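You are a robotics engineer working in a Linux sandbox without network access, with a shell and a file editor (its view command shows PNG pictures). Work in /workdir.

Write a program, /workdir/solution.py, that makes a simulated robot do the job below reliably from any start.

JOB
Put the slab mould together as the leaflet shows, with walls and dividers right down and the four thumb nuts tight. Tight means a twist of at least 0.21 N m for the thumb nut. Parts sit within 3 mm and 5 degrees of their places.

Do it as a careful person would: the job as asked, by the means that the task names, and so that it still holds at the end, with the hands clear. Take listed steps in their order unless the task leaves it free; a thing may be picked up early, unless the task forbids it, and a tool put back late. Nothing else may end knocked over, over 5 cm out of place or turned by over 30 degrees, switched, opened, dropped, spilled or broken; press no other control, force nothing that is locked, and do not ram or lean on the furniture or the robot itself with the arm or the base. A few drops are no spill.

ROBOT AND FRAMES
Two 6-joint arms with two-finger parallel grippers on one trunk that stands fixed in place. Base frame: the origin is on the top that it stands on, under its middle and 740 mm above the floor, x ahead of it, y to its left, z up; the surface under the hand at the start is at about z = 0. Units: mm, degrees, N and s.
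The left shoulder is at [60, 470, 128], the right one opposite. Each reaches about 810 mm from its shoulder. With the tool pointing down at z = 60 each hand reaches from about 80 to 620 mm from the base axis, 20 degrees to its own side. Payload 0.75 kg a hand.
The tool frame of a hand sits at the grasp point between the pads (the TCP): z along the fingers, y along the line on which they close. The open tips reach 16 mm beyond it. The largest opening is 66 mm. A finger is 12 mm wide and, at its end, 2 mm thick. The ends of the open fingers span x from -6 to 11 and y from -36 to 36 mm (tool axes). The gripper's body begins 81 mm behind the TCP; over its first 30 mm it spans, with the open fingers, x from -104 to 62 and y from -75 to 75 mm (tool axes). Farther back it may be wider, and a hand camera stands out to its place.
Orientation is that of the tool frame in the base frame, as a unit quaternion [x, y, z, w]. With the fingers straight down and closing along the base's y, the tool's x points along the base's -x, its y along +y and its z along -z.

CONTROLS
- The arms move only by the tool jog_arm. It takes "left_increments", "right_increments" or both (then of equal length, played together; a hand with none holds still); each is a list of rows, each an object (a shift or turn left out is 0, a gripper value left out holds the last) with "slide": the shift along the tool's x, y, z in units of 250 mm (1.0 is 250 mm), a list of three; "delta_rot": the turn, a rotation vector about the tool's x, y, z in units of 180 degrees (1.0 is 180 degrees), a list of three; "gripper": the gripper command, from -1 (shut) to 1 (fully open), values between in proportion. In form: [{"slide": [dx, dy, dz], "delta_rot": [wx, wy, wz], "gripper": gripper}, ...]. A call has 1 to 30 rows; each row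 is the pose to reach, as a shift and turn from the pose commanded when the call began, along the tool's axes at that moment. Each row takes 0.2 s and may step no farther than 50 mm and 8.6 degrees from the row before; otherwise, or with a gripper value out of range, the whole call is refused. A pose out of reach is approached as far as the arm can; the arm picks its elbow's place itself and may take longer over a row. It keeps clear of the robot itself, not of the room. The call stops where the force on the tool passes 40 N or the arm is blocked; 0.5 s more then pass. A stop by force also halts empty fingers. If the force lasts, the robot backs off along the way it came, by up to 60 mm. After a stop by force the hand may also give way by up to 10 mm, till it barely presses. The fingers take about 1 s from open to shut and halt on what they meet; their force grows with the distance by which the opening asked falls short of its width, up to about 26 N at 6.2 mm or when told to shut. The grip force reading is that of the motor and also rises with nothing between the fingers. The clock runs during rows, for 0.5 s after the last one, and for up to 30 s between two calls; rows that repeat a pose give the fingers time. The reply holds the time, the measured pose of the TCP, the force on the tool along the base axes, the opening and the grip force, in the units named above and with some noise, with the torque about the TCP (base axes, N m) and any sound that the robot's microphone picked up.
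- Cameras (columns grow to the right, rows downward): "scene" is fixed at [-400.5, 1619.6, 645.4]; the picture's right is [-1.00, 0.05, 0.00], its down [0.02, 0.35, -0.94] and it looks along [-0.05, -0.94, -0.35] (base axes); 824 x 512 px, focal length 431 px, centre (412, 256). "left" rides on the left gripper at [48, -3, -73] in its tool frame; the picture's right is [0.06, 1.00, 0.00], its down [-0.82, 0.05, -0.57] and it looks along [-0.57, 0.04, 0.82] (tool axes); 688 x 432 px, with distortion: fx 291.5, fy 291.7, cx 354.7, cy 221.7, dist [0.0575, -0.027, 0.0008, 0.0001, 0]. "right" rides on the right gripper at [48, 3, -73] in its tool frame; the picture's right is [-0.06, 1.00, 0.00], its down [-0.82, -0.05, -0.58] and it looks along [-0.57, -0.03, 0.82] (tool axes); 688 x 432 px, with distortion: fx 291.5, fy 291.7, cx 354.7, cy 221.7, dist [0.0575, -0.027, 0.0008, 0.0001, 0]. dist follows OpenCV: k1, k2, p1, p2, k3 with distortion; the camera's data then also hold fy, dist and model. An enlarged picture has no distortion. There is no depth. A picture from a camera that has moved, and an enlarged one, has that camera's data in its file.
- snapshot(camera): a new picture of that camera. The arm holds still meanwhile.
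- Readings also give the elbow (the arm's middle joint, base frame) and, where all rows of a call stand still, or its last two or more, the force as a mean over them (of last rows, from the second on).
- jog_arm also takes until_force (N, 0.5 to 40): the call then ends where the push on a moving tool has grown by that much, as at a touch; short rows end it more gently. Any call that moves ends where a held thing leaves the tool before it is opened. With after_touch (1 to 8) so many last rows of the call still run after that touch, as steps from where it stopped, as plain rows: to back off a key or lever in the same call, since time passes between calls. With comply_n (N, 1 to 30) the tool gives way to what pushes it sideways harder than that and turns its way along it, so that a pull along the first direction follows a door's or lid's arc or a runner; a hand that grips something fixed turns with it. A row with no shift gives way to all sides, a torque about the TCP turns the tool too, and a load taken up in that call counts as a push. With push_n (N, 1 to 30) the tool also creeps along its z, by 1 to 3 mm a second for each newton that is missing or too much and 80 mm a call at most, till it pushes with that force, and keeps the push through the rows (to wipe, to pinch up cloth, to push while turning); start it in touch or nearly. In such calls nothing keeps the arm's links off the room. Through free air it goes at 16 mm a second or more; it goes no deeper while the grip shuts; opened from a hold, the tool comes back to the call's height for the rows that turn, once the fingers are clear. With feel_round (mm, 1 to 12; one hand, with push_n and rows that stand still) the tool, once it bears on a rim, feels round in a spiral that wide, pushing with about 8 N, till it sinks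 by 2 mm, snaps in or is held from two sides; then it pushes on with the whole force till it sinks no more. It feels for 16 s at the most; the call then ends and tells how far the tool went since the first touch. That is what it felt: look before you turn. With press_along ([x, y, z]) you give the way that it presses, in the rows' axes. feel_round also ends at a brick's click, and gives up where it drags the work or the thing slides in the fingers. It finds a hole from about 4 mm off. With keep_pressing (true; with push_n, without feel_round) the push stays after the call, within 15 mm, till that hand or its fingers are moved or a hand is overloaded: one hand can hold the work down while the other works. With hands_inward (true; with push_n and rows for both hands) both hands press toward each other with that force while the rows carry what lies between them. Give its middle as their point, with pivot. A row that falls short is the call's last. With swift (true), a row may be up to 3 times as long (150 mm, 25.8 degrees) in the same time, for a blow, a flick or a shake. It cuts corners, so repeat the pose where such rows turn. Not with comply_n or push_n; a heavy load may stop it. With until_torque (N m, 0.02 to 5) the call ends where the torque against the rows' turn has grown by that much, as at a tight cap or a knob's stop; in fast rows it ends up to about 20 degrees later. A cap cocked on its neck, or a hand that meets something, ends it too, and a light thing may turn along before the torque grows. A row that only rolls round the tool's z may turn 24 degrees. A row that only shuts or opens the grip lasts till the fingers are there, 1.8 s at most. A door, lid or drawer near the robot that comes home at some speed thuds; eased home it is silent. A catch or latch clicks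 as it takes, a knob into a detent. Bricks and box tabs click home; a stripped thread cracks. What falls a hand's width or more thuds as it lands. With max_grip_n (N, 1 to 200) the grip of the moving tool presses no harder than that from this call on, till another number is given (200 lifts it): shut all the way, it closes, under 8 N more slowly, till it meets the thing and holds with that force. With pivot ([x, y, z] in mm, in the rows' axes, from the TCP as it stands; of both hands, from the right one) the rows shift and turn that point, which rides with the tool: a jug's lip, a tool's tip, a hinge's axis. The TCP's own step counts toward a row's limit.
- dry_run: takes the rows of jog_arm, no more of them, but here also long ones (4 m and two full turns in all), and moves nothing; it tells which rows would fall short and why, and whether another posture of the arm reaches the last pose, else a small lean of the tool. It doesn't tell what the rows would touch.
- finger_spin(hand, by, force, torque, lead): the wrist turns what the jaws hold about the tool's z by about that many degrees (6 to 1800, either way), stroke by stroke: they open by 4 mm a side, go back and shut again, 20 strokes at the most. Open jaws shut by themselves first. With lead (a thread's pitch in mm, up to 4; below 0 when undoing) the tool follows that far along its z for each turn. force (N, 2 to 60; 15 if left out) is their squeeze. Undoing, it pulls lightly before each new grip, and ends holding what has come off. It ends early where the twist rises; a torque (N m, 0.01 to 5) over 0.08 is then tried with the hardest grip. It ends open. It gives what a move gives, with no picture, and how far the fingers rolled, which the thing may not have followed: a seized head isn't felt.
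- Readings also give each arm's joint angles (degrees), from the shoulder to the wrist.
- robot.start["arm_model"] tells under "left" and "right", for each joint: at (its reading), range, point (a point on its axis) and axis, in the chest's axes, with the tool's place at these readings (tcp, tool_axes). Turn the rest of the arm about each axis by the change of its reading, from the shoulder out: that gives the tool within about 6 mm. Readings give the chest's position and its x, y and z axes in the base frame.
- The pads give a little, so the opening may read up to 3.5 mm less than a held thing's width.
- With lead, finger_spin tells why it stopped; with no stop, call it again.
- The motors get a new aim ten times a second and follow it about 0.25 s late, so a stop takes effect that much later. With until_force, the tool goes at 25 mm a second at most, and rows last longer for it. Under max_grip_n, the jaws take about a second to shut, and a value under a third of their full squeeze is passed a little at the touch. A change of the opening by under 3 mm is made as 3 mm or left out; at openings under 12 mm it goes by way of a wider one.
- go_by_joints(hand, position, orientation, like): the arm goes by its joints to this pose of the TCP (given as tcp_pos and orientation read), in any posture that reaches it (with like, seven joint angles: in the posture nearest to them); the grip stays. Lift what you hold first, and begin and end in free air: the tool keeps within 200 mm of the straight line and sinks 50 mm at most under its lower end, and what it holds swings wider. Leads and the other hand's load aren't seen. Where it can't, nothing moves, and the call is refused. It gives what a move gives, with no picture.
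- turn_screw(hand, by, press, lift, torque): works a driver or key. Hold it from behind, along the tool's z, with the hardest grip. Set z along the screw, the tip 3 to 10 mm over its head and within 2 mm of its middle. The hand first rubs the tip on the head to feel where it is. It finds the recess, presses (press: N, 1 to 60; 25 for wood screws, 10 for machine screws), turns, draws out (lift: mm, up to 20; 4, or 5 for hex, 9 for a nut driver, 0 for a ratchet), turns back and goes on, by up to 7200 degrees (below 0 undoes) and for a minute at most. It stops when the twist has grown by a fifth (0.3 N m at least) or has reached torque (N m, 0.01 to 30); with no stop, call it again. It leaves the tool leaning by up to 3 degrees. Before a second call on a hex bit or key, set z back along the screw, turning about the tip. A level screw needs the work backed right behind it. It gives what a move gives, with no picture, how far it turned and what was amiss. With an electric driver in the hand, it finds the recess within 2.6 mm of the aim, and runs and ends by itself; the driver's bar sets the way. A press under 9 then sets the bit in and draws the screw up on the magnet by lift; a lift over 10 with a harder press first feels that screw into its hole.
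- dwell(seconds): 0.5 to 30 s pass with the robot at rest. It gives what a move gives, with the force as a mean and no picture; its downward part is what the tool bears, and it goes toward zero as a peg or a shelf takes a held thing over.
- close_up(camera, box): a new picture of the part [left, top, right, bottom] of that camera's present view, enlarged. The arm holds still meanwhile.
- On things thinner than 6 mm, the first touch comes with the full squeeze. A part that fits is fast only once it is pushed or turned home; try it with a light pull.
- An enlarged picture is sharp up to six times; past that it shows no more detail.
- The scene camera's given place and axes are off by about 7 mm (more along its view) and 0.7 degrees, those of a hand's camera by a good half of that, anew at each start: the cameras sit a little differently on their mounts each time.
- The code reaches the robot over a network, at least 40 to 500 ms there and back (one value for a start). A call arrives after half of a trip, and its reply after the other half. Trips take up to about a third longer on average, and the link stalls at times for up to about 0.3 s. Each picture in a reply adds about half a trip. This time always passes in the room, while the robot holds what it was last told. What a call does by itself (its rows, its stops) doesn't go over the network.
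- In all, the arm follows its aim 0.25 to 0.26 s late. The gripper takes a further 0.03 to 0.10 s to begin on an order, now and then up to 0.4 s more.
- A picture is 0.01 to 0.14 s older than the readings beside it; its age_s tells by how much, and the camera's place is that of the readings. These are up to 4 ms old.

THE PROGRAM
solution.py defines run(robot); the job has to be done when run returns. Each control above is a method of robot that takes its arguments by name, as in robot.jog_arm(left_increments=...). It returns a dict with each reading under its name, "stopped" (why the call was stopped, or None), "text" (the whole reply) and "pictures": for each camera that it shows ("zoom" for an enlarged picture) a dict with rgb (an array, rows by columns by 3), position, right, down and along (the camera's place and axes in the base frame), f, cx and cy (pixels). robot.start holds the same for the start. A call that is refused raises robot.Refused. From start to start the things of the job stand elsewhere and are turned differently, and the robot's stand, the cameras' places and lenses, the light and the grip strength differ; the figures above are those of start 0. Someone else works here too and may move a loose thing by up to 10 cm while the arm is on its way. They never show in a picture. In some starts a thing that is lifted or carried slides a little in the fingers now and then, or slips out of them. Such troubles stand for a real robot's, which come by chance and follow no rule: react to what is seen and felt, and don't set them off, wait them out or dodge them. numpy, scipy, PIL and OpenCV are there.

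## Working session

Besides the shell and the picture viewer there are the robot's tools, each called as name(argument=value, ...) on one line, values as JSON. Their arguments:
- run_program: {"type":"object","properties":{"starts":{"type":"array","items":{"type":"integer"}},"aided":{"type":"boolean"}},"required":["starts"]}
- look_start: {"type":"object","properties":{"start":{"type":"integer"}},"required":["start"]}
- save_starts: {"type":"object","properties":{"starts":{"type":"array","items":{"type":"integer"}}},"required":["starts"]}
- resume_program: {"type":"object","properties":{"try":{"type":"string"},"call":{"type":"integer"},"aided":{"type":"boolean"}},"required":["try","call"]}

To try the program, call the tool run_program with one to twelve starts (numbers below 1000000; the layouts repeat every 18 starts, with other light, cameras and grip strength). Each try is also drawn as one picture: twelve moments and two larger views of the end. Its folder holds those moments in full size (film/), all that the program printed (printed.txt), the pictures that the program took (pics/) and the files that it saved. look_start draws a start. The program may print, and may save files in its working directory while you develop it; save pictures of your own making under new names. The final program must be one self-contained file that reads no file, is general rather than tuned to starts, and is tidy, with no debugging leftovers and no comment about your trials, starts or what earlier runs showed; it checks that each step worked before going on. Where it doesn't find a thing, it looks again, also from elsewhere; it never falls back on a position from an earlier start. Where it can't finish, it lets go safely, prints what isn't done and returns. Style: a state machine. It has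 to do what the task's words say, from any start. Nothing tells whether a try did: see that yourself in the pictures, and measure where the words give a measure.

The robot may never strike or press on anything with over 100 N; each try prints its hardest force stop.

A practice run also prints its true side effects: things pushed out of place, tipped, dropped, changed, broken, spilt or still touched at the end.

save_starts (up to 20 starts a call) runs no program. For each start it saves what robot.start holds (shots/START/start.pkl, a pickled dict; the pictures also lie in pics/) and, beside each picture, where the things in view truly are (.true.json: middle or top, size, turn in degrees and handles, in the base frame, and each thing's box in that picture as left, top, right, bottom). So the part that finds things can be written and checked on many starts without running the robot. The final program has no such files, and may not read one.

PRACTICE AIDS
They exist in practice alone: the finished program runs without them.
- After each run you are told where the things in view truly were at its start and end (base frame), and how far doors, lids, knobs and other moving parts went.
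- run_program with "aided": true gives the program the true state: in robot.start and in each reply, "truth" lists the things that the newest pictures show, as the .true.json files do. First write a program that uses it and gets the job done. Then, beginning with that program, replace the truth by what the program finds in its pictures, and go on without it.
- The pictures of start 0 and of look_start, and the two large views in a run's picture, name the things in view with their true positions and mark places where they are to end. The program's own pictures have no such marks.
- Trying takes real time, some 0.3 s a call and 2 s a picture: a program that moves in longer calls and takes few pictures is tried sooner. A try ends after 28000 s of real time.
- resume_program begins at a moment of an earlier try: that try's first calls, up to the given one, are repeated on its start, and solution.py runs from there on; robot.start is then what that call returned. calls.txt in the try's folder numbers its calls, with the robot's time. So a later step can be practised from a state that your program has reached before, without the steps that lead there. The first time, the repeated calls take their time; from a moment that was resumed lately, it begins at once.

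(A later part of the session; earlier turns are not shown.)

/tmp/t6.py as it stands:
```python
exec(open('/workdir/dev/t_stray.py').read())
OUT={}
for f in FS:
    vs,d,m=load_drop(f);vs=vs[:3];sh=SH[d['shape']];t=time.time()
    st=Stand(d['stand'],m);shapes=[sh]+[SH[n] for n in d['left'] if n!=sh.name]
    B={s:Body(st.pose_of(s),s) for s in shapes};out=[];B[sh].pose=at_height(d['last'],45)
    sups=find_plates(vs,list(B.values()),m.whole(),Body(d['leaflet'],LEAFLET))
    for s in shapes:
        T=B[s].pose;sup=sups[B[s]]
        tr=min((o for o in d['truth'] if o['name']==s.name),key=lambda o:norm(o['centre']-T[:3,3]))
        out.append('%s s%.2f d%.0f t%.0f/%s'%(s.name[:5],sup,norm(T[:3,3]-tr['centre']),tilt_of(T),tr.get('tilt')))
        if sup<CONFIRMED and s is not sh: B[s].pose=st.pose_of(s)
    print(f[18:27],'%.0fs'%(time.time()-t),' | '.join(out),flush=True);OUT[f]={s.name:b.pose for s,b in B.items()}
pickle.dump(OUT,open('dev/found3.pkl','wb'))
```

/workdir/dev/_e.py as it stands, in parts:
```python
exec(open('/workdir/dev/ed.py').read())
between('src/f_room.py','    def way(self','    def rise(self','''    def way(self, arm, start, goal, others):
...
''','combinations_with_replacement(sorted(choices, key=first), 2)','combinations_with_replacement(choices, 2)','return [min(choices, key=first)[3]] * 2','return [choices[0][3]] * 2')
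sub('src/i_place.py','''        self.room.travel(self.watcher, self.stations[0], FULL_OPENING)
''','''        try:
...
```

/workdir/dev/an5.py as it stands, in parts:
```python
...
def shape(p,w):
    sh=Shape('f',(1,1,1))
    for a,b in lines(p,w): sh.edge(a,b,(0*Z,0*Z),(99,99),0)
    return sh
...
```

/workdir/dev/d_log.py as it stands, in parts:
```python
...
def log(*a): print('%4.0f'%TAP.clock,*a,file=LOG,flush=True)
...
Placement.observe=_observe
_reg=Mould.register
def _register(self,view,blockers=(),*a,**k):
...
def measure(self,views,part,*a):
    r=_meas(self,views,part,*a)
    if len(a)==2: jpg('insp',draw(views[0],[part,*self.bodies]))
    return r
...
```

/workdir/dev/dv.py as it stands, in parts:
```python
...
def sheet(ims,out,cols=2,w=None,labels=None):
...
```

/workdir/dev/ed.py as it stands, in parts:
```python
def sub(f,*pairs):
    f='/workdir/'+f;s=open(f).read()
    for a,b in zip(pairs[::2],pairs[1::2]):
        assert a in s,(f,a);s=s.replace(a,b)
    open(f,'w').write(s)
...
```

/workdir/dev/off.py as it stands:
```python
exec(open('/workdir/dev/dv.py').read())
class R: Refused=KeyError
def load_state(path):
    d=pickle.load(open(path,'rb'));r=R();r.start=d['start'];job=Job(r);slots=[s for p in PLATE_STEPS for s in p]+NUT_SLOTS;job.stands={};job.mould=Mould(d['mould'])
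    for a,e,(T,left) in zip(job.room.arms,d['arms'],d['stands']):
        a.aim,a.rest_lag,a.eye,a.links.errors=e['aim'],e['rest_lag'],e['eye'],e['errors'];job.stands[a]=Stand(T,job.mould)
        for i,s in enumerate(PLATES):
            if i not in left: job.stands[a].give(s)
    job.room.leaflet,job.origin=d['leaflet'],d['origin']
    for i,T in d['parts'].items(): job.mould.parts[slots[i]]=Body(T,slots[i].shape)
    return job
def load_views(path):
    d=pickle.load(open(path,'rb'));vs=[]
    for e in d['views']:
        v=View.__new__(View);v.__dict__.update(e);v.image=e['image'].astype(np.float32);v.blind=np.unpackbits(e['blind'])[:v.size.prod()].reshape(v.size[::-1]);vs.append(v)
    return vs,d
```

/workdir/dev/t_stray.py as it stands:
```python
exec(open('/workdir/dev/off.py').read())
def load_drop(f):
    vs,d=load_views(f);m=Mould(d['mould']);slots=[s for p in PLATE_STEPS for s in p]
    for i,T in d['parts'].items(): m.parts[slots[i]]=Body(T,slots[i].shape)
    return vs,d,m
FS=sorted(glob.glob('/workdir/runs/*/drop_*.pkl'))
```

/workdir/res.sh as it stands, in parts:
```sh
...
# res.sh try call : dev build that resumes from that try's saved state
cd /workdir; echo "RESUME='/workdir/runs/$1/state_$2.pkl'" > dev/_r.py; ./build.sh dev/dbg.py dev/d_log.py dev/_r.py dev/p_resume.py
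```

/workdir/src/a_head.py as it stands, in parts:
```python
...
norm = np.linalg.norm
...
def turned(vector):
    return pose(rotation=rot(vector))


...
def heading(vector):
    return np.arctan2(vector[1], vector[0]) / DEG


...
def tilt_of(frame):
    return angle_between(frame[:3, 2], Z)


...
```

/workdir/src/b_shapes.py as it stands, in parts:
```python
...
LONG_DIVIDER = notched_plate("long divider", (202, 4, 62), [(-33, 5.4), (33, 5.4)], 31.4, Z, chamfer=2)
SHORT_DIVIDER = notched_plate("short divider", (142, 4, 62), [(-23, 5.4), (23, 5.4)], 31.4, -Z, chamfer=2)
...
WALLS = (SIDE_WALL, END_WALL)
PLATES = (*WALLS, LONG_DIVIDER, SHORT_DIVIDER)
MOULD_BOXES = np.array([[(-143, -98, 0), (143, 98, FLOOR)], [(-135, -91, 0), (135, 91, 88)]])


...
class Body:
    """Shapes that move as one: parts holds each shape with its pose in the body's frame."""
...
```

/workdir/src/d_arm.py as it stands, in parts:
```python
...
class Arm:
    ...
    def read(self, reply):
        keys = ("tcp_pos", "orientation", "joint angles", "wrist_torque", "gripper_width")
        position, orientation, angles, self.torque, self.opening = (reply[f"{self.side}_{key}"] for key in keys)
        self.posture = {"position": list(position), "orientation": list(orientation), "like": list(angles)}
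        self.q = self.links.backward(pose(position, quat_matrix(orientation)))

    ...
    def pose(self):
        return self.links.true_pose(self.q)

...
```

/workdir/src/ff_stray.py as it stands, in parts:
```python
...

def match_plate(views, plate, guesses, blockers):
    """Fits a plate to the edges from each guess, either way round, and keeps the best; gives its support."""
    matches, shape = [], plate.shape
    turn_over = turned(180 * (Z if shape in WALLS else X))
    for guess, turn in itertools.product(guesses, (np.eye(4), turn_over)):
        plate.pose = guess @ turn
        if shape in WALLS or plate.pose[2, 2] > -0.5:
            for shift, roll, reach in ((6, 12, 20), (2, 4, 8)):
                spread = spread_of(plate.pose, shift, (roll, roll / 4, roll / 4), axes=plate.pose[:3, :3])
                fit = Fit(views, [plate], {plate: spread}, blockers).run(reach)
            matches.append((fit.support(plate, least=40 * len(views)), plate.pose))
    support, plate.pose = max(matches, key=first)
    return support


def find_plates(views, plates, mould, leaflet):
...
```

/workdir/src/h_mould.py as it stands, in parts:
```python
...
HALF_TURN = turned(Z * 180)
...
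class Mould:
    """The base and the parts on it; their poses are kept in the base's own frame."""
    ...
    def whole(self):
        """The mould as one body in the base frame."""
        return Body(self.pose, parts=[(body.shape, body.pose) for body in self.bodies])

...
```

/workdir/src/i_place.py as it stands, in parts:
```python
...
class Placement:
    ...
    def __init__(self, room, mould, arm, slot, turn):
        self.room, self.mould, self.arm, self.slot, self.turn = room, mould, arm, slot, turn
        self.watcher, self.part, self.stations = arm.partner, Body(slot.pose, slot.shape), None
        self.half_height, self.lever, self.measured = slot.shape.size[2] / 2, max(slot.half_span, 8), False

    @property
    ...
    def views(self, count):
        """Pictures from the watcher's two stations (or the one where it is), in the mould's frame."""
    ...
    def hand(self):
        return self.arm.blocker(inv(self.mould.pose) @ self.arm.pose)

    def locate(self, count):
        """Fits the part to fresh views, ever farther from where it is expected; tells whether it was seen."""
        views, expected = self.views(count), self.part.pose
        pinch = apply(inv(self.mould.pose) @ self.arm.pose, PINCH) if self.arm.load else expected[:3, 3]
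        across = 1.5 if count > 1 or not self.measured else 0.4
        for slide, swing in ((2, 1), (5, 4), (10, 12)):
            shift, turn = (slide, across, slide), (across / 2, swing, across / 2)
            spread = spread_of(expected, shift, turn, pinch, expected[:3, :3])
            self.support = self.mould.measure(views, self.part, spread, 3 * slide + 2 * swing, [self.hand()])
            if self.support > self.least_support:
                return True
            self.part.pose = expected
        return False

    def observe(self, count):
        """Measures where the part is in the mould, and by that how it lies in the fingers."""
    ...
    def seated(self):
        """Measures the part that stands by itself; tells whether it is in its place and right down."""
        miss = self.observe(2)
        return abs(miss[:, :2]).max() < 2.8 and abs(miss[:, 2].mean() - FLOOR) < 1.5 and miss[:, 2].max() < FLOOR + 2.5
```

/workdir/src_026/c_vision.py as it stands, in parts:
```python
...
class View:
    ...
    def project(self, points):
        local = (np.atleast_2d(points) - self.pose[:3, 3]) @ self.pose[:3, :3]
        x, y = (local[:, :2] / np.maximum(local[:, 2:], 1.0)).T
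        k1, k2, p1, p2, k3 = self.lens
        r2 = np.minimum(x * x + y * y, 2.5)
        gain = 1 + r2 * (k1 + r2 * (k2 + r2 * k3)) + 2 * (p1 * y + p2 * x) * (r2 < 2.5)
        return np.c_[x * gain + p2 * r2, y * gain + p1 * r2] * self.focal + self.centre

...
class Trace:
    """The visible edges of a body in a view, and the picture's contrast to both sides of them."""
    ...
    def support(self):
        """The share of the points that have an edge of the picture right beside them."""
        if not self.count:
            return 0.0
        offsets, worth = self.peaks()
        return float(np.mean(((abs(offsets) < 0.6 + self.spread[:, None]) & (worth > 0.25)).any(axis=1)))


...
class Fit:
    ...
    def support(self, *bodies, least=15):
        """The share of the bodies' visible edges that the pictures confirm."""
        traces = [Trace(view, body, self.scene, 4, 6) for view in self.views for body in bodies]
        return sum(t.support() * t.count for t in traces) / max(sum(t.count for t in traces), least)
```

```bash
cd /workdir; cat src/h_mould.py; cat runs/030_start6011/log.txt | cut -c1-220 | head -120
```

```text
# ---------------------------------------------------------------------------- the mould

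@dataclass(eq=False)
class Slot:
    """A part's place in the mould's frame; entries are the levels at which its foot meets something."""
    shape: Shape
    pose: np.ndarray
    entries: tuple
    half_span: float

    def ends(self, frame=None):
        """The two points of the part's foot that have to find their grooves or studs."""
        foot = [(s * self.half_span, 0, -self.shape.size[2] / 2) for s in (-1, 1)]
        return apply(self.pose if frame is None else frame, foot)


def slot_pair(shape, x, y, yaw, entries, half_span):
    height = FLOOR + shape.size[2] / 2
    return [Slot(shape, flat_pose(s * x, s * y, height, yaw + 90 - 90 * s), entries, half_span) for s in (1, -1)]


PLATE_STEPS = (slot_pair(SIDE_WALL, 0, 75.7, 180, (STUD_TOP,), 119.4),
               slot_pair(END_WALL, 103.7, 0, 90, (WALL_TOP,), 71),
               slot_pair(LONG_DIVIDER, 0, 23, 0, (WALL_TOP,), 101),
               slot_pair(SHORT_DIVIDER, 33, 0, 90, (STUD_TOP, WALL_TOP), 71))
NUT_SLOTS = [Slot(NUT, pose((x, y, WALL_TOP + 9)), (STUD_TOP,), 0) for x, y, _ in STUDS]
HALF_TURN = turned(Z * 180)


class MouldMoved(Lost):
    """The mould is not where it was."""


class Mould:
    """The base and the parts on it; their poses are kept in the base's own frame."""

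    def __init__(self, frame):
        self.pose, self.base, self.parts = frame, Body(np.eye(4), BASE), {}

    @property
    def bodies(self):
        return [self.base, *self.parts.values()]

    def whole(self):
        """The mould as one body in the base frame."""
        return Body(self.pose, parts=[(body.shape, body.pose) for body in self.bodies])

    def target(self, slot):
        """Where a part has to go, given how the walls that take it really stand."""
        ends = slot.ends()
        for end in ends:
            for other, body in self.parts.items():
                local = apply(inv(other.pose), end + 45 * Z)
                if other.shape in WALLS and other is not slot and all(abs(local) < other.shape.size / 2):
                    end[:2] = apply(body.pose, local)[:2]
        if not slot.half_span:
            return slot.pose
        return flat_pose(*ends.mean(axis=0)[:2], slot.pose[2, 3], heading(ends[1] - ends[0]))

    def register(self, view, blockers=(), slack=9.0):
        """Takes a view into the mould's frame by the mould's edges; the mould's own pose follows."""
        reckoned, best = view.pose, (0, None)
        for reach in (slack, 3 * slack):
            view.pose = inv(self.pose) @ reckoned
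            spread = spread_of(view.pose, (reach / 3, reach / 3, 1), (0.3, 0.3, reach / 9), about=np.zeros(3))
            fit = Fit([view], self.bodies, {view: spread + spread_of(view.pose, 1, 0.2)}, blockers)
            fit.run(min(view.span(np.zeros(3), reach), 70))
            best = max(best, (fit.support(*self.bodies, least=40), view.pose), key=first)
            if best[0] > 0.8:
                break
        if best[0] < CONFIRMED - 0.1:
            view.pose = reckoned
            raise MouldMoved("the mould is not where it was")
        view.pose = best[1]
        seen = reckoned @ inv(view.pose)
        if norm(difference(seen, self.pose)[[0, 1, 5]] * (1, 1, 2.5)) > 5:
            self.pose = flattened(seen)

    def relocate(self, view, blockers=()):
        """Registers a view, and takes the mould's pose as the arm that took the view sees it."""
        reckoned = view.pose
        self.register(view, blockers)
        self.pose = flattened(reckoned @ inv(view.pose))

    def sight(self, room, arm, point):
        """Relocates the mould by a look at it near one of its points."""
        target = apply(self.pose, point * (0.7, 0.7, 0) + 40 * Z)
        room.face(arm, target, heading(target - arm.links.shoulder), 62, 270, off_axis=17)
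        self.relocate(arm.look())

    def drag(self, room, arm, stud, shift):
        """Draws the bare base over the table by a stud."""
        self.sight(room, arm, stud)
        pinch = apply(self.pose, stud - 40 * Z)
        hands = [pose(pinch - axes @ PINCH, axes) for axes in (hand_axes(heading(shift) + s) for s in (90, -90))]
        hand = min(hands, key=lambda frame: arm.links.strain(frame) + max(20 - room.gap(arm.links.balls(frame)), 0))
        room.travel(arm, hand, 40)
        try:
            arm.grip(0)
            if not 2 < arm.opening < 9:
                raise MouldMoved("the stud is not between the fingers")
            arm.line(pose(shift + 4 * unit(shift)) @ hand, step=5, free=False)
            arm.relax()
        finally:
            arm.grip(40)
        self.pose = dragged(self.pose, stud, (arm.pose - hand)[:3, 3] * (1, 1, 0))
        self.sight(room, arm, stud)

    def search(self, room, arm):
        self.pose = search_for(room, arm, self.whole(), [base_probe()])

    def measure(self, views, part, spread, reach, blockers=()):
        """Fits a part to views that are in the mould's frame; gives the share of its edges they confirm."""
        others = [body for body in self.bodies if body is not part]
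        expected = part.pose
        reach = min(max(view.span(expected[:3, 3], reach) for view in views), 80)
        Fit(views, [part], {part: spread}, [*others, *blockers]).run(max(reach, 8))
        free = {view: spread_of(view.pose, 1.5, 0.3) for view in views}
        free.update({body: spread_of(body.pose, (0.3, 0.3, 0.03), (0.1, 0.1, 0.15)) for body in others[1:]})
        seats = {body: body.seat for body in others[1:]}
        fit = Fit(views, [*others, part], {**free, part: spread}, blockers, {**seats, part: expected})
        return fit.refine((2.0, 1.5, 1.0)).support(part)

    def add(self, slot, part):
        """Takes a part as seated, as near to its measured pose as the play of its fit allows."""
        yaw = heading(part.pose[:3, 0])
        if slot.half_span:
            yaw += 0.7 * wrap(heading(slot.pose[:3, 0]) - yaw, 180)
        shift = np.clip(part.pose[:2, 3] - slot.pose[:2, 3], -1, 1) / 2
        part.pose = part.seat = flat_pose(*slot.pose[:2, 3] + shift, slot.pose[2, 3], yaw)
        self.parts[slot] = part


def watch_poses(room, holder, mould, slot, hands):
    """Two poses, well apart, from which the other hand sees a slot past the holder's hand."""
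    watcher = holder.partner
    others = np.vstack([holder.balls(hand) for hand in hands])
    entry = slot.entries[0]
    marks = [(x + dx, y + dy, z) for x, y, _ in slot.ends() for dx in (-14, 14) for dy in (-14, 14)
             for z in (entry - 45, entry - 10, entry + 5, entry + 30)]
    marks = apply(mould.pose, marks)
    blockers = [holder.blocker(hand) for hand in hands]
    distances = (270, 320, 370) if slot.half_span else (210, 280)
    middle, choices = marks.mean(axis=0), []
    for yaw, elevation in itertools.product(range(0, 360, 15), (32, 42, 52)):
        options = []
        for off_axis in (13, 21):
            for strain, frame in room.viewpoints(watcher, middle, yaw, elevation, distances, off_axis, others):
                lens = watcher.lens_at(frame)
                seen = lens.shows(lens.project(marks), 8) & ~hidden(marks, lens.pose[:3, 3], blockers)
                sight = middle - lens.pose[:3, 3]
                cost = 0.3 * strain + 14 * (1 - seen.mean()) + norm(sight) / 130 + (frame[0, 3] < 60)
                options.append((cost, sight, watcher.links.joints(frame), frame))
        choices += sorted(options, key=first)[:1]
    reachable = (choice for choice in sorted(choices, key=first) if room.way(watcher, watcher.park, choice[3], others))
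    choices = list(itertools.islice(reachable, 24))
    if not choices:
        raise Trouble(f"the {watcher.side} hand has no place to watch from")

    def pair_cost(pair):
        costs, sights, joints, _ = zip(*pair)
        return sum(costs) + (max(65 - angle_between(*sights), 0) / 15) ** 2 + abs(joints[0] - joints[1]).max() / 150

    pairs = sorted(itertools.combinations_with_replacement(choices, 2), key=pair_cost)
    for (*_, near), (*_, far) in pairs[:40]:
        way = room.way(watcher, near, far, others)
        if way and len(way) < 30 and room.way(watcher, far, near, others):
            return [near, far]
    return [choices[0][3]] * 2


def stud_cost(arm, stud):
    """Grows slowly with a point's distance from the shoulder, and fast toward the end of the arm's reach."""
    distance = norm(stud[:2] - arm.links.shoulder[:2])
    return max(distance - 535, 0) ** 2 / 100 + distance / 5000


def awkwardness(room, frame):
    """How badly the base lies for the arms: about 0 if its studs and slots are easy to reach."""
    studs = apply(frame, STUDS)
    left, right = (np.array([stud_cost(arm, stud) for stud in studs]) for arm in room.arms)
    cost = right.sum() + np.sort(left - right)[:2].sum()
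    for arm, pair in itertools.product(room.arms, PLATE_STEPS[2:]):
        cost += 2 * min(stud_cost(arm, apply(frame @ slot.pose, X * lean)) for slot in pair for lean in (90, -90))
    return cost + np.sum(np.maximum(150 - norm(studs[:, :2], axis=1), 0) ** 2) / 200


def dragged(frame, stud, shift):
    """Where the base comes to lie when it is dragged by one stud."""
    for _ in range(4):
        lever = frame[:3, :3] @ (stud * (1, 1, 0))
        turn = np.cross(lever, shift / 4) / (lever @ lever + 90 ** 2)
        frame = nudged(frame, np.r_[shift / 4 - np.cross(turn, lever), turn / DEG])
    return frame


def plan_drag(room, frame, origin, obstacles):
    """The (arm, stud, shift) that brings the base best within reach, or None if it lies well enough."""
    best = (awkwardness(room, frame) - 2.5, None)
    outline = np.array([(x, y, 0) for x in np.linspace(-140, 140, 9) for y in np.linspace(-95, 95, 7)])

    def crowding(place):
        points = apply(place, outline)
        gaps = [norm(points[:, :2], axis=1) - 66]
        gaps += [norm(np.maximum(abs(apply(inv(at), points)[:, :2]) - half, 0), axis=1) for at, half in obstacles]
        return np.array([gap.min() for gap in gaps])

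    least_gaps = np.minimum(crowding(frame) - 1, 15)
    for stud, length, way in itertools.product(STUDS, (15, 25, 35, 45, 55), range(0, 360, 20)):
        shift = turn_z(way) @ X * length
        after, start = dragged(frame, stud, shift), apply(frame, stud)
        moved = difference(after, origin)
        cost = awkwardness(room, after) + length / 30
        if cost < best[0] and norm(moved[:3]) < 39 and abs(moved[5]) < 18 and np.all(crowding(after) >= least_gaps):
            arm = min(room.arms, key=lambda arm: norm(start[:2] - arm.links.shoulder[:2]))
            if stud_cost(arm, start) + stud_cost(arm, start + shift) < 2 and norm(start[:2]) > 110:
                best = (cost, (arm, stud, shift))
    return best[1]
   0 == look_round   call 0
  15  leaflet s0.86 [('99 17 133', -1)]
  45  leaflet s0.63 [('95 -10 133', 0)]
  60  leaflet s0.58 [('96 -7 133', 0)]
  60 == position_base   call 28
  85 == position_base   call 39
  85 == choose   call 39
  85 == pick_plate left side wall call 39
  92  pick 0 direct w16 op36 hand tilt 0 x-3 plate tilt 0
  97   opening 15.5 off 0.8 -0.6 -0.7 -0.1 0.1 -0.2
 100 == carry left side wall call 48
 108  obs1 s0.94 -1.4 0.7 107.8 | -1.4 -0.1 108.7 Fz -5 su -2.1 0.8 1.2 0.4 -0.2
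 108 == insert_plate left side wall call 51
 114  obs2 s0.94 -3.9 -0.1 90.3 | -3.9 -0.5 86.3 Fz -2 su -0.1 -1.4 -0.7 -0.6 0.2
 120  obs2 s0.93 -3.8 1.0 94.0 | -3.9 0.9 87.6 Fz -1 su 0.2 0.0 0.2 0.4 0.0
 126  obs2 s0.94 -1.3 -0.3 93.4 | -1.4 0.9 89.2 Fz -0 su 0.0 -0.2 -0.3 -0.1 0.2
 136  steer 0.31 -0.36 0.00 -0.04 h 11.4 in 7
 140  obs1 s0.87 -1.1 0.1 76.7 | -1.1 -0.3 75.9 Fz 3 su -0.2 0.2 -0.1 0.5 -0.2
 142  obs1 s0.88 -0.8 -0.1 70.2 | -0.8 -0.0 69.3 Fz 3 su -0.1 0.3 0.1 -0.4 -0.3
 145  obs1 s0.93 -0.4 -0.3 20.2 | -0.4 1.3 20.5 Fz 6 su 0.4 -0.3 0.3 -0.5 0.4
 149 == check_plate left side wall call 82
 152  obs2 s0.92 -0.3 -0.4 20.1 | -0.3 0.4 20.2 Fz -6 su -0.3 -0.4 0.4 0.1 0.2
 152 == choose left side wall call 85
 152 == pick_plate right side wall call 85
 159  pick 0 direct w16 op36 hand tilt 0 x2 plate tilt 0
 165   opening 15.5 off -0.5 1.0 -3.5 -0.0 0.3 -0.1
 167 == carry right side wall call 94
 175  obs1 s0.98 0.3 -1.2 100.4 | 0.3 -2.3 102.0 Fz -7 su 1.5 0.3 -1.1 -4.2 -4.8
 175 == insert_plate right side wall call 97
 181  obs2 s0.98 0.7 0.7 87.4 | 0.7 0.4 89.5 Fz -5 su -0.1 -0.9 0.3 -0.1 1.0
 196  steer 0.17 -0.90 -0.00 0.15 h 6.7 in 10
 199  obs1 s0.99 -0.4 -0.1 74.0 | -0.4 0.7 75.6 Fz -1 su -0.2 -0.2 0.0 0.5 0.2
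 201  obs1 s0.99 0.6 -0.3 68.7 | 0.6 0.8 70.1 Fz 1 su 0.1 -0.0 -0.1 -0.3 0.1
 205  obs1 s0.94 0.5 0.2 19.8 | 0.5 -0.1 20.2 Fz 6 su 0.0 0.3 -0.3 -0.2 -0.3
 209 == check_plate right side wall call 121
 212  obs2 s0.95 0.5 0.6 19.9 | 0.5 -0.0 20.0 Fz -7 su 0.5 0.6 -0.0 -0.1 0.0
 212 == choose right side wall call 124
 212 == pick_plate left end wall call 124
 218  askew 0.0 -0.2 0.2 0.4 0.1 0.0 [('-2 -0 -0', 0)]
 221  askew 0.2 -0.1 0.5 0.1 0.2 -0.1 [('-3 0 -1', 0)]
 221  pick 1 direct w12 op32 hand tilt 10 x-2 plate tilt 0
 226   opening 11.2 off 0.4 -1.1 -2.2 0.1 0.2 -0.2
 226   truth [('mould', '270 49 41', 0), ('side ', '294 120 45', 0), ('end w', '299 357 37', 1), ('long ', '298 314 43', 0), ('short', '297 274 43', 0), ('side ', '247 -23 45', 0), ('end w', '330 -211 37', 0), ('long ', 
 229 == carry left end wall call 134
 234 DROP after 178
 235 TROUBLE Slipped('injected') ['carry:2552', 'bring:2853']
 235   truth [('mould', '270 49 41', 0), ('side ', '294 120 45', 0), ('end w', '384 153 44', 88), ('long ', '298 314 43', 0), ('short', '297 274 43', 2), ('side ', '247 -23 45', 0), ('end w', '330 -211 37', 0), ('long ',
 235 == find_plate left end wall call 138
 248   found end wall s0.83 385 161 37 tilt 90 | true ('387 164 40', 90)
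 248   found long divider s0.93 295 313 43 tilt 1 | true ('298 314 43', 0)
 248   found short divider s0.89 294 273 44 tilt 2 | true ('297 274 43', 2)
 248   cpu 6.4
 248 == pick_plate left end wall call 144
 257  askew -1.1 -2.8 0.2 -0.2 0.1 0.4 [('2 -1 -2', 90)]
 271  askew -1.0 -3.9 0.1 -0.1 -0.2 1.6 [('2 -0 -2', 90)]
 271  pick 16 direct w32 op52 hand tilt 70 x-44 plate tilt 90
 277   opening 12.0 off 5.0 0.3 2.8 0.3 -1.3 -0.1
 277   truth [('mould', '270 49 41', 0), ('side ', '294 120 45', 0), ('end w', '396 170 41', 55), ('long ', '298 314 43', 0), ('short', '297 274 43', 2), ('side ', '247 -23 45', 0), ('end w', '330 -211 37', 0), ('long ',
 280 == carry left end wall call 156
 305  obs3 s0.82 16.2 -8.5 103.9 | 13.7 -13.7 129.6 Fz -4 su 15.5 -8.7 -12.0 -3.2 21.4
 305 == insert_plate left end wall call 164
 315  obs2 s0.82 -1.3 1.6 71.8 | -1.3 2.2 71.1 Fz -2 su -1.0 -0.6 -0.2 0.4 0.1
 324  obs2 s0.80 -0.7 0.8 78.8 | -0.7 0.4 78.1 Fz -1 su -0.5 1.1 1.0 1.0 0.9
 332  steer 0.15 -0.05 0.00 -0.07 h 10.4 in 5
 336  obs1 s0.90 -0.1 0.0 63.6 | -0.1 -0.6 63.8 Fz -0 su 0.3 0.4 0.1 -0.4 -0.4
 338  obs1 s0.89 -0.2 0.6 58.1 | -0.2 -0.1 58.2 Fz 4 su 0.0 0.2 0.1 -0.4 -0.0
 341  obs1 s0.86 -2.1 -0.3 21.9 | -2.1 -0.9 21.7 Fz 5 su -1.1 -0.4 -0.4 -0.1 0.3
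 342  obs1 s0.83 -1.4 -0.3 19.6 | -1.4 -0.5 19.8 Fz 6 su 0.7 -0.1 0.2 0.1 0.8
 346 == check_plate left end wall call 190
 353  obs2 s0.72 -0.2 -0.2 19.3 | -0.2 -0.5 19.4 Fz -5 su -0.2 -0.2 -0.5 -0.7 -0.6
 353 == choose left end wall call 193
 353 == pick_plate right end wall call 193
 359  askew -0.3 -0.2 -0.2 0.2 -0.1 -0.0 [('1 1 0', 0)]
 362  askew -0.4 -0.2 0.1 0.1 -0.2 0.0 [('1 0 -0', 0)]
 362  pick 1 direct w12 op32 hand tilt 10 x-2 plate tilt 0
 367   opening 11.2 off -1.6 0.9 -0.4 0.1 0.2 0.1
 367   truth [('mould', '270 49 41', 0), ('side ', '294 120 45', 0), ('end w', '369 15 45', 0), ('long ', '298 314 43', 0), ('short', '297 274 43', 2), ('side ', '247 -23 45', 0), ('end w', '330 -210 37', 1), ('long ', '
 370 == carry right end wall call 203
 376 DROP after 127
 377 TROUBLE Slipped('injected') ['carry:2552', 'bring:2853']
 377   truth [('mould', '270 49 41', 0), ('side ', '294 120 45', 0), ('end w', '369 16 45', 0), ('long ', '298 314 43', 0), ('short', '297 274 43', 2), ('side ', '247 -23 45', 0), ('end w', '400 -98 28', 92), ('long ', '
 377 == find_plate right end wall call 207
 387   found end wall s0.95 402 -98 25 tilt 89 | true ('403 -98 27', 91)
 387   found long divider s0.89 328 -171 43 tilt 8 | true ('330 -170 43', 8)
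 387   found short divider s0.85 329 -131 43 tilt 7 | true ('330 -130 43', 8)
 387   cpu 5.1
 387 == pick_plate right end wall call 213
 399  askew -0.5 -0.1 -0.0 -0.2 -0.1 -0.0 [('2 -2 0', 91)]
 403  askew -3.1 -0.3 -0.1 -0.1 -0.1 0.2 [('4 -2 -0', 91)]
 403  pick 27 flat w50 op66 hand tilt 17 x12 plate tilt 89
 408   opening 49.1 off 0.0 0.5 -2.1 -0.1 -0.2 0.1
 408   truth [('mould', '270 49 41', 0), ('side ', '294 120 45', 0), ('end w', '369 16 45', 0), ('long ', '298 314 43', 0), ('short', '297 274 43', 2), ('side ', '247 -23 45', 0), ('end w', '403 -97 27', 90), ('long ', '
 408 == rest_plate right end wall call 222
 426   truth [('mould', '270 49 41', 0), ('side ', '294 120 45', 0), ('end w', '369 16 45', 0), ('long ', '298 314 43', 0), ('short', '297 274 43', 2), ('side ', '247 -23 45', 0), ('end w', '345 -259 32', 90), ('long ', 
 426 == find_plate right end wall call 230
 440   found end wall s0.88 344 -259 31 tilt 90 | true ('345 -259 32', 90)
 440   found long divider s0.84 328 -170 43 tilt 8 | true ('330 -170 43', 8)
 440   found short divider s0.85 329 -127 39 tilt 13 | true ('330 -130 43', 8)
 440   cpu 6.5
 440 == pick_plate right end wall call 236
 450  askew 0.0 -0.6 0.3 -0.3 0.0 0.1 [('-1 -0 0', 90)]
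 455  askew -0.0 -0.7 -0.3 -0.1 -0.0 0.1 [('-1 -0 0', 90)]
 455  pick 18 right w32 op52 hand tilt 52 x-65 plate tilt 90
 463   opening 11.3 off 5.4 4.3 12.0 1.9 1.5 -2.6
 463   truth [('mould', '270 49 41', 0), ('side ', '294 120 45', 0), ('end w', '369 16 45', 0), ('long ', '298 314 43', 0), ('short', '297 274 43', 2), ('side ', '247 -23 45', 0), ('end w', '344 -262 54', 57), ('long ', 
 463 == rest_plate right end wall call 246
 472   truth [('mould', '270 49 41', 0), ('side ', '294 120 45', 0), ('end w', '369 16 45', 0), ('long ', '298 314 43', 0), ('short', '297 274 43', 2), ('side ', '247 -23 45', 0), ('end w', '341 -251 51', 0), ('long ', '
 472 == find_plate right end wall call 251
 485   found end wall s0.94 340 -251 50 tilt 0 | true ('341 -251 51', 0)
 485   found long divider s0.84 326 -170 43 tilt 7 | true ('327 -170 43', 8)
 485   found short divider s0.86 327 -126 38 tilt 14 | true ('328 -130 43', 8)
 485   cpu 3.0
 485 == pick_plate right end wall call 257
 490  askew -0.1 0.4 1.0 -0.5 -0.1 0.0 [('-2 -0 0', 0)]
 492  askew -0.1 -0.0 0.4 -0.1 0.2 -0.0 [('-1 -0 1', 0)]
 492  pick 1 direct w12 op32 hand tilt 10 x-2 plate tilt 0
 498   opening 11.2 off 2.3 1.4 -1.2 -0.3 -0.1 -0.1
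 498   truth [('mould', '270 49 41', 0), ('side ', '294 120 45', 0), ('end w', '369 16 45', 0), ('long ', '298 314 43', 0), ('short', '297 274 43', 2), ('side ', '247 -23 45', 0), ('end w', '341 -250 51', 1), ('long ', '
 500 == carry right end wall call 266
 512  obs1 s0.96 -0.3 -1.7 105.2 | -0.3 -0.4 107.1 Fz -5 su 0.7 -0.9 -0.0 -0.8 0.2
```

```bash
cd /workdir; cat > /tmp/t7.py <<'E'
exec(open('/workdir/dev/t_stray.py').read())
F=pickle.load(open('dev/found3.pkl','rb'))
ims=[];labs=[]
for f in FS:
    vs,d,m=load_drop(f);vs=vs[:3];sh=SH[d['shape']]
    if sh not in WALLS: continue
    B=[Body(T,SH[n]) for n,T in F[f].items()];w=[b for b in B if b.shape is sh][0];oth=[b for b in B if b is not w]+[m.whole()]
    out=[]
    for T in (w.pose,w.pose@HALF_TURN):
        b=Body(T,sh);tr=[Trace(v,b,[b,*oth],4,6) for v in vs];n=sum(t.count for t in tr);c=sum(t.support()*t.count for t in tr);out.append((c,n-c))
    t=min((o for o in d['truth'] if o['name']==sh.name),key=lambda o:norm(o['centre']-w.pose[:3,3]))
    print(f[18:27],sh.name,'tilt %.0f'%tilt_of(w.pose),'Yz %.2f'%w.pose[2,1],np.round(out).ravel(),'dconf %.0f dmiss %.0f'%(out[0][0]-out[1][0],out[0][1]-out[1][1]),'yaw %.0f'%heading(w.pose[:3,0]),{k:v for k,v in t.items() if k in('yaw','tilt','axes','quat')})
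print(t)
E
python3 /tmp/t7.py
```

```text
start5001 side wall tilt 0 Yz 0.00 [336.  20. 258.  98.] dconf 78 dmiss -78 yaw 170 {'yaw': 170.0, 'tilt': 0}
start5001 side wall tilt 83 Yz -0.99 [ 94.  80.  90. 158.] dconf 4 dmiss -78 yaw -33 {'yaw': -33.0, 'tilt': 0}
start5003 side wall tilt 0 Yz -0.00 [324.  53. 259. 112.] dconf 65 dmiss -59 yaw 177 {'yaw': 177.0, 'tilt': 0}
start5003 side wall tilt 0 Yz -0.00 [325.  31. 259. 100.] dconf 66 dmiss -69 yaw -0 {'yaw': 0.0, 'tilt': 0}
start5006 side wall tilt 0 Yz -0.00 [321.  25. 253.  99.] dconf 68 dmiss -74 yaw 167 {'yaw': 168.0, 'tilt': 0}
start5006 side wall tilt 42 Yz -0.66 [199.  27. 158. 151.] dconf 41 dmiss -124 yaw -0 {'yaw': 0.0, 'tilt': 42}
start5008 side wall tilt 36 Yz -0.59 [203.  33. 173. 125.] dconf 30 dmiss -92 yaw 177 {'yaw': 177.0, 'tilt': 37}
start5008 side wall tilt 0 Yz -0.01 [349.  28. 271. 105.] dconf 78 dmiss -77 yaw 1 {'yaw': 0.0, 'tilt': 0}
start5011 side wall tilt 34 Yz 0.55 [284.  59. 199.  82.] dconf 85 dmiss -23 yaw -174 {'yaw': -173.0, 'tilt': 42}
start5011 side wall tilt 90 Yz -1.00 [203.  20. 254.  54.] dconf -51 dmiss -34 yaw -10 {'yaw': -10.0, 'tilt': 90}
start6002 end wall tilt 49 Yz 0.68 [211.  30. 161.  28.] dconf 50 dmiss 2 yaw 164 {'yaw': 165.0, 'tilt': 48}
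start6002 end wall tilt 91 Yz -1.00 [166.  22. 165.  89.] dconf 1 dmiss -67 yaw -171 {'yaw': 10.0, 'tilt': 90}
start6005 end wall tilt 80 Yz 0.87 [227.  37. 166.  33.] dconf 61 dmiss 4 yaw 106 {'yaw': -74.0, 'tilt': 100}
start6005 end wall tilt 0 Yz 0.00 [225.  10. 191.  48.] dconf 34 dmiss -38 yaw 6 {'yaw': 6.0, 'tilt': 0}
start6009 end wall tilt 1 Yz 0.01 [217.  16. 187.  44.] dconf 30 dmiss -28 yaw 179 {'yaw': 179.0, 'tilt': 0}
start6009 end wall tilt 1 Yz 0.02 [217.  25. 189.  52.] dconf 28 dmiss -27 yaw -5 {'yaw': -5.0, 'tilt': 0}
{'name': 'end wall', 'centre': [312.0, -196.0, 51.0], 'size': [142.0, 12.0, 50.0], 'yaw': -5.0, 'tilt': 0, 'foot_top_z': [26.0, 76.0]}
```

```bash
cd /workdir; cat > /tmp/t8.py <<'E'
exec(open('/workdir/dev/t_stray.py').read())
F=pickle.load(open('dev/found3.pkl','rb'))
ims=[]
for f in [FS[9],FS[11]]:
    vs,d,m=load_drop(f);vs=vs[:3];sh=SH[d['shape']]
    B=[Body(T,SH[n]) for n,T in F[f].items()];w=[b for b in B if b.shape is sh][0]
    for v in vs:
        im=np.clip(v.image[...,::-1],0,255).astype(np.uint8);c=v.project(w.pose[:3,3])[0]
        ims.append(cv2.resize(cv2.getRectSubPix(im,(300,220),tuple(map(float,c))),None,fx=1.6,fy=1.6,interpolation=cv2.INTER_CUBIC)[::-1,::-1])
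sheet(ims,'v/a.png',3)
E
python3 /tmp/t8.py
```

```text
(no output)
```

View /workdir/v/a.png

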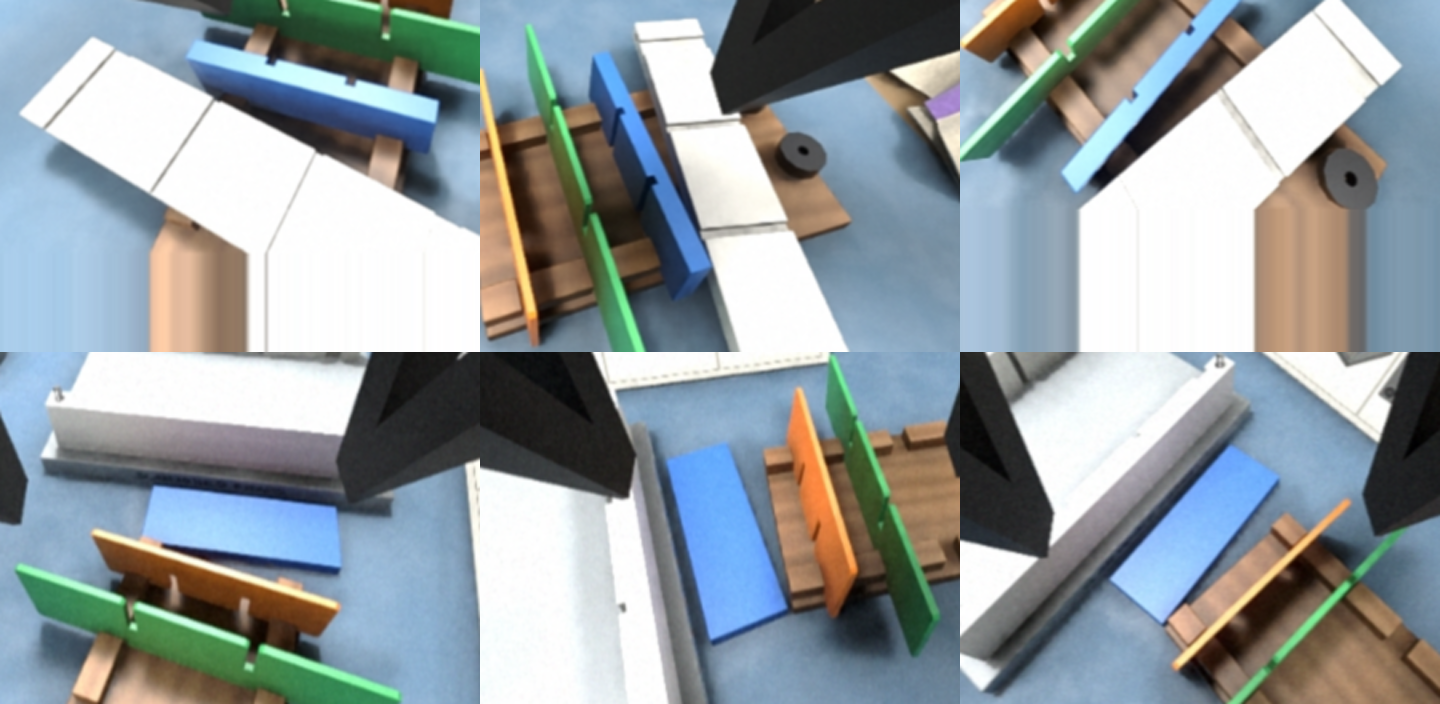

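```bash
cd /workdir; cat dev/ed.py; grep -n "HALF_TURN" src/*.py; grep -n "CONFIRMED =" src/*.py; cat > /tmp/e1.py <<'E'
exec(open('/workdir/dev/ed.py').read())
sub('src/h_mould.py','HALF_TURN = turned(Z * 180)\n','')
sub('src/b_shapes.py','PLATES = (*WALLS, LONG_DIVIDER, SHORT_DIVIDER)\n','PLATES = (*WALLS, LONG_DIVIDER, SHORT_DIVIDER)\nHALF_TURN = turned(Z * 180)\n')
sub('src/ff_stray.py','''def match_plate(''','''def faces_away(views, plate, blockers, margin=0.0):
    """Whether a plate is a wall that shows its grooves on the other face than its pose says."""
    def votes(body):
        traces = [Trace(view, body, [body, *blockers], 4, 6) for view in views]
        return sum((1.4 * trace.support() - 0.4) * trace.count for trace in traces)

    return plate.shape in WALLS and votes(Body(plate.pose @ HALF_TURN, plate.shape)) > votes(plate) + margin


def match_plate(''','''    support, plate.pose = max(matches, key=first)
''','''    support, plate.pose = max(matches, key=first)
    if faces_away(views, plate, blockers):
        plate.pose = plate.pose @ HALF_TURN
''','''    turn_over = turned(180 * (Z if shape in WALLS else X))
''','''    turn_over = HALF_TURN if shape in WALLS else turned(X * 180)
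''')
sub('src/i_place.py','''        views, expected = self.views(count), self.part.pose
''','''        self.seen, expected = self.views(count), self.part.pose
''','''self.mould.measure(views, self.part, spread, 3 * slide''','''self.mould.measure(self.seen, self.part, spread, 3 * slide''',
'''        self.half_height, self.lever, self.measured = slot.shape.size[2] / 2, max(slot.half_span, 8), False
''','''        self.half_height, self.lever = slot.shape.size[2] / 2, max(slot.half_span, 8)
        self.seen, self.support, self.measured = [], 0.0, False
''',
'''is in its place and right down."""
        miss = self.observe(2)
''','''is in its place, the right way round and down."""
        miss = self.observe(2)
        if faces_away(self.seen, self.part, [*self.mould.bodies, self.hand()], margin=10):
            return False
''')
sub('dev/d_log.py','''_reg=Mould.register''','''_fa=faces_away
def faces_away(views,plate,blockers,margin=0.0):
    if margin and plate.shape in WALLS:
        v=[sum((1.4*t.support()-.4)*t.count for t in [Trace(w,b,[b,*blockers],4,6) for w in views]) for b in(plate,Body(plate.pose@HALF_TURN,plate.shape))]
        log(' grooves %.0f'%(v[0]-v[1]))
    return _fa(views,plate,blockers,margin)
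_reg=Mould.register''')
E
python3 /tmp/e1.py; python3 dev/lint.py; grep -n "self.support\|self.seen" src/*.py; (python3 /tmp/t6.py; python3 /tmp/t7.py) 2>&1 | cut -c1-200
```

```text
def sub(f,*pairs):
    f='/workdir/'+f;s=open(f).read()
    for a,b in zip(pairs[::2],pairs[1::2]):
        assert a in s,(f,a);s=s.replace(a,b)
    open(f,'w').write(s)
def between(f,a,b,new):
    f='/workdir/'+f;s=open(f).read();i=s.index(a);j=s.index(b,i) if b else len(s);open(f,'w').write(s[:i]+new+s[j:])
src/h_mould.py:29:HALF_TURN = turned(Z * 180)
src/hh_pick.py:120:    goals = [(mould.pose @ slot.pose @ turn, turn) for turn in (np.eye(4), HALF_TURN)[:1 + (shape not in WALLS)]]
src/e_survey.py:5:CONFIRMED = 0.72
src/j_nuts.py:18:NUT_CONFIRMED = 0.55
stored only set()
unknown attrs {'ERROR_SPREAD', 'stance', 'clearance', 'width', 'least_support', 'DIRECTIONS', 'half_span'}
src/e_survey.py:107:        self.arm, self.q, self.view, self.body, self.support = arm, arm.q.copy(), view, body, 0.0
src/e_survey.py:117:        view, body, self.support = self.view, self.body, -1
src/e_survey.py:122:            if support > self.support:
src/e_survey.py:123:                fit, self.support, self.camera = trial, support, inv(body.pose) @ view.pose
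src/i_place.py:17:        self.seen, self.support, self.measured = [], 0.0, False
src/i_place.py:67:        self.seen, expected = self.views(count), self.part.pose
src/i_place.py:73:            self.support = self.mould.measure(self.seen, self.part, spread, 3 * slide + 2 * swing, [self.hand()])
src/i_place.py:74:            if self.support > self.least_support:
src/i_place.py:166:        if faces_away(self.seen, self.part, [*self.mould.bodies, self.hand()], margin=10):
start5001 9s side  s0.94 d5 t0/0 | end w s0.82 d4 t0/0 | long  s0.85 d4 t0/0 | short s0.95 d4 t0/0
start5001 9s side  s0.56 d96 t98/0 | end w s0.90 d3 t0/0 | long  s0.68 d3 t3/3 | short s0.58 d3 t3/3
start5003 11s side  s0.86 d3 t0/0 | end w s0.85 d4 t2/7 | long  s0.87 d2 t0/0 | short s0.89 d3 t0/0
start5003 6s side  s0.91 d3 t0/0 | end w s0.84 d3 t0/0 | long  s0.85 d3 t0/0 | short s0.82 d3 t1/0
start5006 6s side  s0.92 d3 t0/0 | end w s0.88 d3 t1/0 | long  s0.91 d3 t8/8 | short s0.90 d3 t8/8
start5006 5s side  s0.88 d3 t42/42 | end w s0.91 d3 t8/7 | long  s0.89 d6 t13/8 | short s0.89 d4 t0/0
start5008 8s side  s0.86 d2 t36/37 | end w s0.93 d1 t1/0 | long  s0.89 d6 t19/8 | short s0.94 d3 t1/0
start5008 6s side  s0.93 d2 t0/0 | end w s0.89 d2 t0/0 | long  s0.88 d2 t0/0 | short s0.91 d2 t1/0
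start5011 12s side  s0.85 d5 t34/42 | end w s0.86 d18 t45/7 | long  s0.88 d7 t7/8 | short s0.87 d5 t4/4
start5011 7s side  s0.91 d7 t90/90 | end w s0.84 d7 t0/0 | long  s0.92 d5 t0/0 | short s0.94 d6 t0/0
start6002 4s end w s0.88 d6 t49/48 | long  s0.89 d5 t8/8 | short s0.89 d5 t7/8
start6002 2s end w s0.88 d7 t89/90 | long  s0.89 d9 t0/0 | short s0.93 d9 t8/8
start6005 7s end w s0.86 d2 t80/100 | long  s0.88 d2 t8/8 | short s0.91 d1 t8/8
start6005 4s end w s0.96 d2 t0/0 | long  s0.94 d2 t0/0 | short s0.90 d2 t0/0
start6009 5s end w s0.93 d5 t1/0 | long  s0.88 d4 t1/0 | short s0.94 d4 t0/0
start6009 7s end w s0.90 d3 t1/0 | long  s0.84 d2 t0/0 | short s0.88 d2 t0/0
start7004 3s long  s0.95 d3 t1/1 | short s0.91 d3 t8/8
start7004 5s long  s0.83 d4 t58/63 | short s0.87 d3 t8/8
start8007 2s short s0.97 d4 t68/68
start8007 2s short s0.97 d2 t91/90
start5001 side wall tilt 0 Yz 0.00 [336.  20. 258.  98.] dconf 78 dmiss -78 yaw 170 {'yaw': 170.0, 'tilt': 0}
start5001 side wall tilt 98 Yz -0.99 [101.  77. 101. 146.] dconf 0 dmiss -69 yaw 147 {'yaw': -33.0, 'tilt': 0}
start5003 side wall tilt 0 Yz -0.00 [325.  52. 260. 111.] dconf 65 dmiss -59 yaw 177 {'yaw': 177.0, 'tilt': 0}
start5003 side wall tilt 0 Yz -0.00 [325.  31. 259. 100.] dconf 66 dmiss -69 yaw -0 {'yaw': 0.0, 'tilt': 0}
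start5006 side wall tilt 0 Yz -0.00 [321.  25. 253.  99.] dconf 68 dmiss -74 yaw 167 {'yaw': 168.0, 'tilt': 0}
start5006 side wall tilt 42 Yz -0.66 [199.  27. 158. 151.] dconf 41 dmiss -124 yaw -0 {'yaw': 0.0, 'tilt': 42}
start5008 side wall tilt 36 Yz -0.59 [203.  33. 173. 125.] dconf 30 dmiss -92 yaw 177 {'yaw': 177.0, 'tilt': 37}
start5008 side wall tilt 0 Yz -0.01 [349.  28. 271. 105.] dconf 78 dmiss -77 yaw 1 {'yaw': 0.0, 'tilt': 0}
start5011 side wall tilt 34 Yz 0.55 [284.  59. 199.  82.] dconf 85 dmiss -23 yaw -174 {'yaw': -173.0, 'tilt': 42}
start5011 side wall tilt 90 Yz 1.00 [254.  54. 203.  20.] dconf 51 dmiss 34 yaw 170 {'yaw': -10.0, 'tilt': 90}
start6002 end wall tilt 49 Yz 0.68 [211.  30. 161.  28.] dconf 50 dmiss 2 yaw 164 {'yaw': 165.0, 'tilt': 48}
start6002 end wall tilt 89 Yz -1.00 [166.  22. 165.  89.] dconf 1 dmiss -67 yaw 9 {'yaw': 10.0, 'tilt': 90}
start6005 end wall tilt 80 Yz 0.87 [227.  37. 166.  33.] dconf 61 dmiss 4 yaw 106 {'yaw': -74.0, 'tilt': 100}
start6005 end wall tilt 0 Yz 0.00 [225.  10. 191.  48.] dconf 34 dmiss -38 yaw 6 {'yaw': 6.0, 'tilt': 0}
start6009 end wall tilt 1 Yz 0.01 [217.  16. 187.  44.] dconf 30 dmiss -28 yaw 179 {'yaw': 179.0, 'tilt': 0}
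start6009 end wall tilt 1 Yz 0.02 [217.  25. 189.  52.] dconf 28 dmiss -27 yaw -5 {'yaw': -5.0, 'tilt': 0}
{'name': 'end wall', 'centre': [312.0, -196.0, 51.0], 'size': [142.0, 12.0, 50.0], 'yaw': -5.0, 'tilt': 0, 'foot_top_z': [26.0, 76.0]}
```

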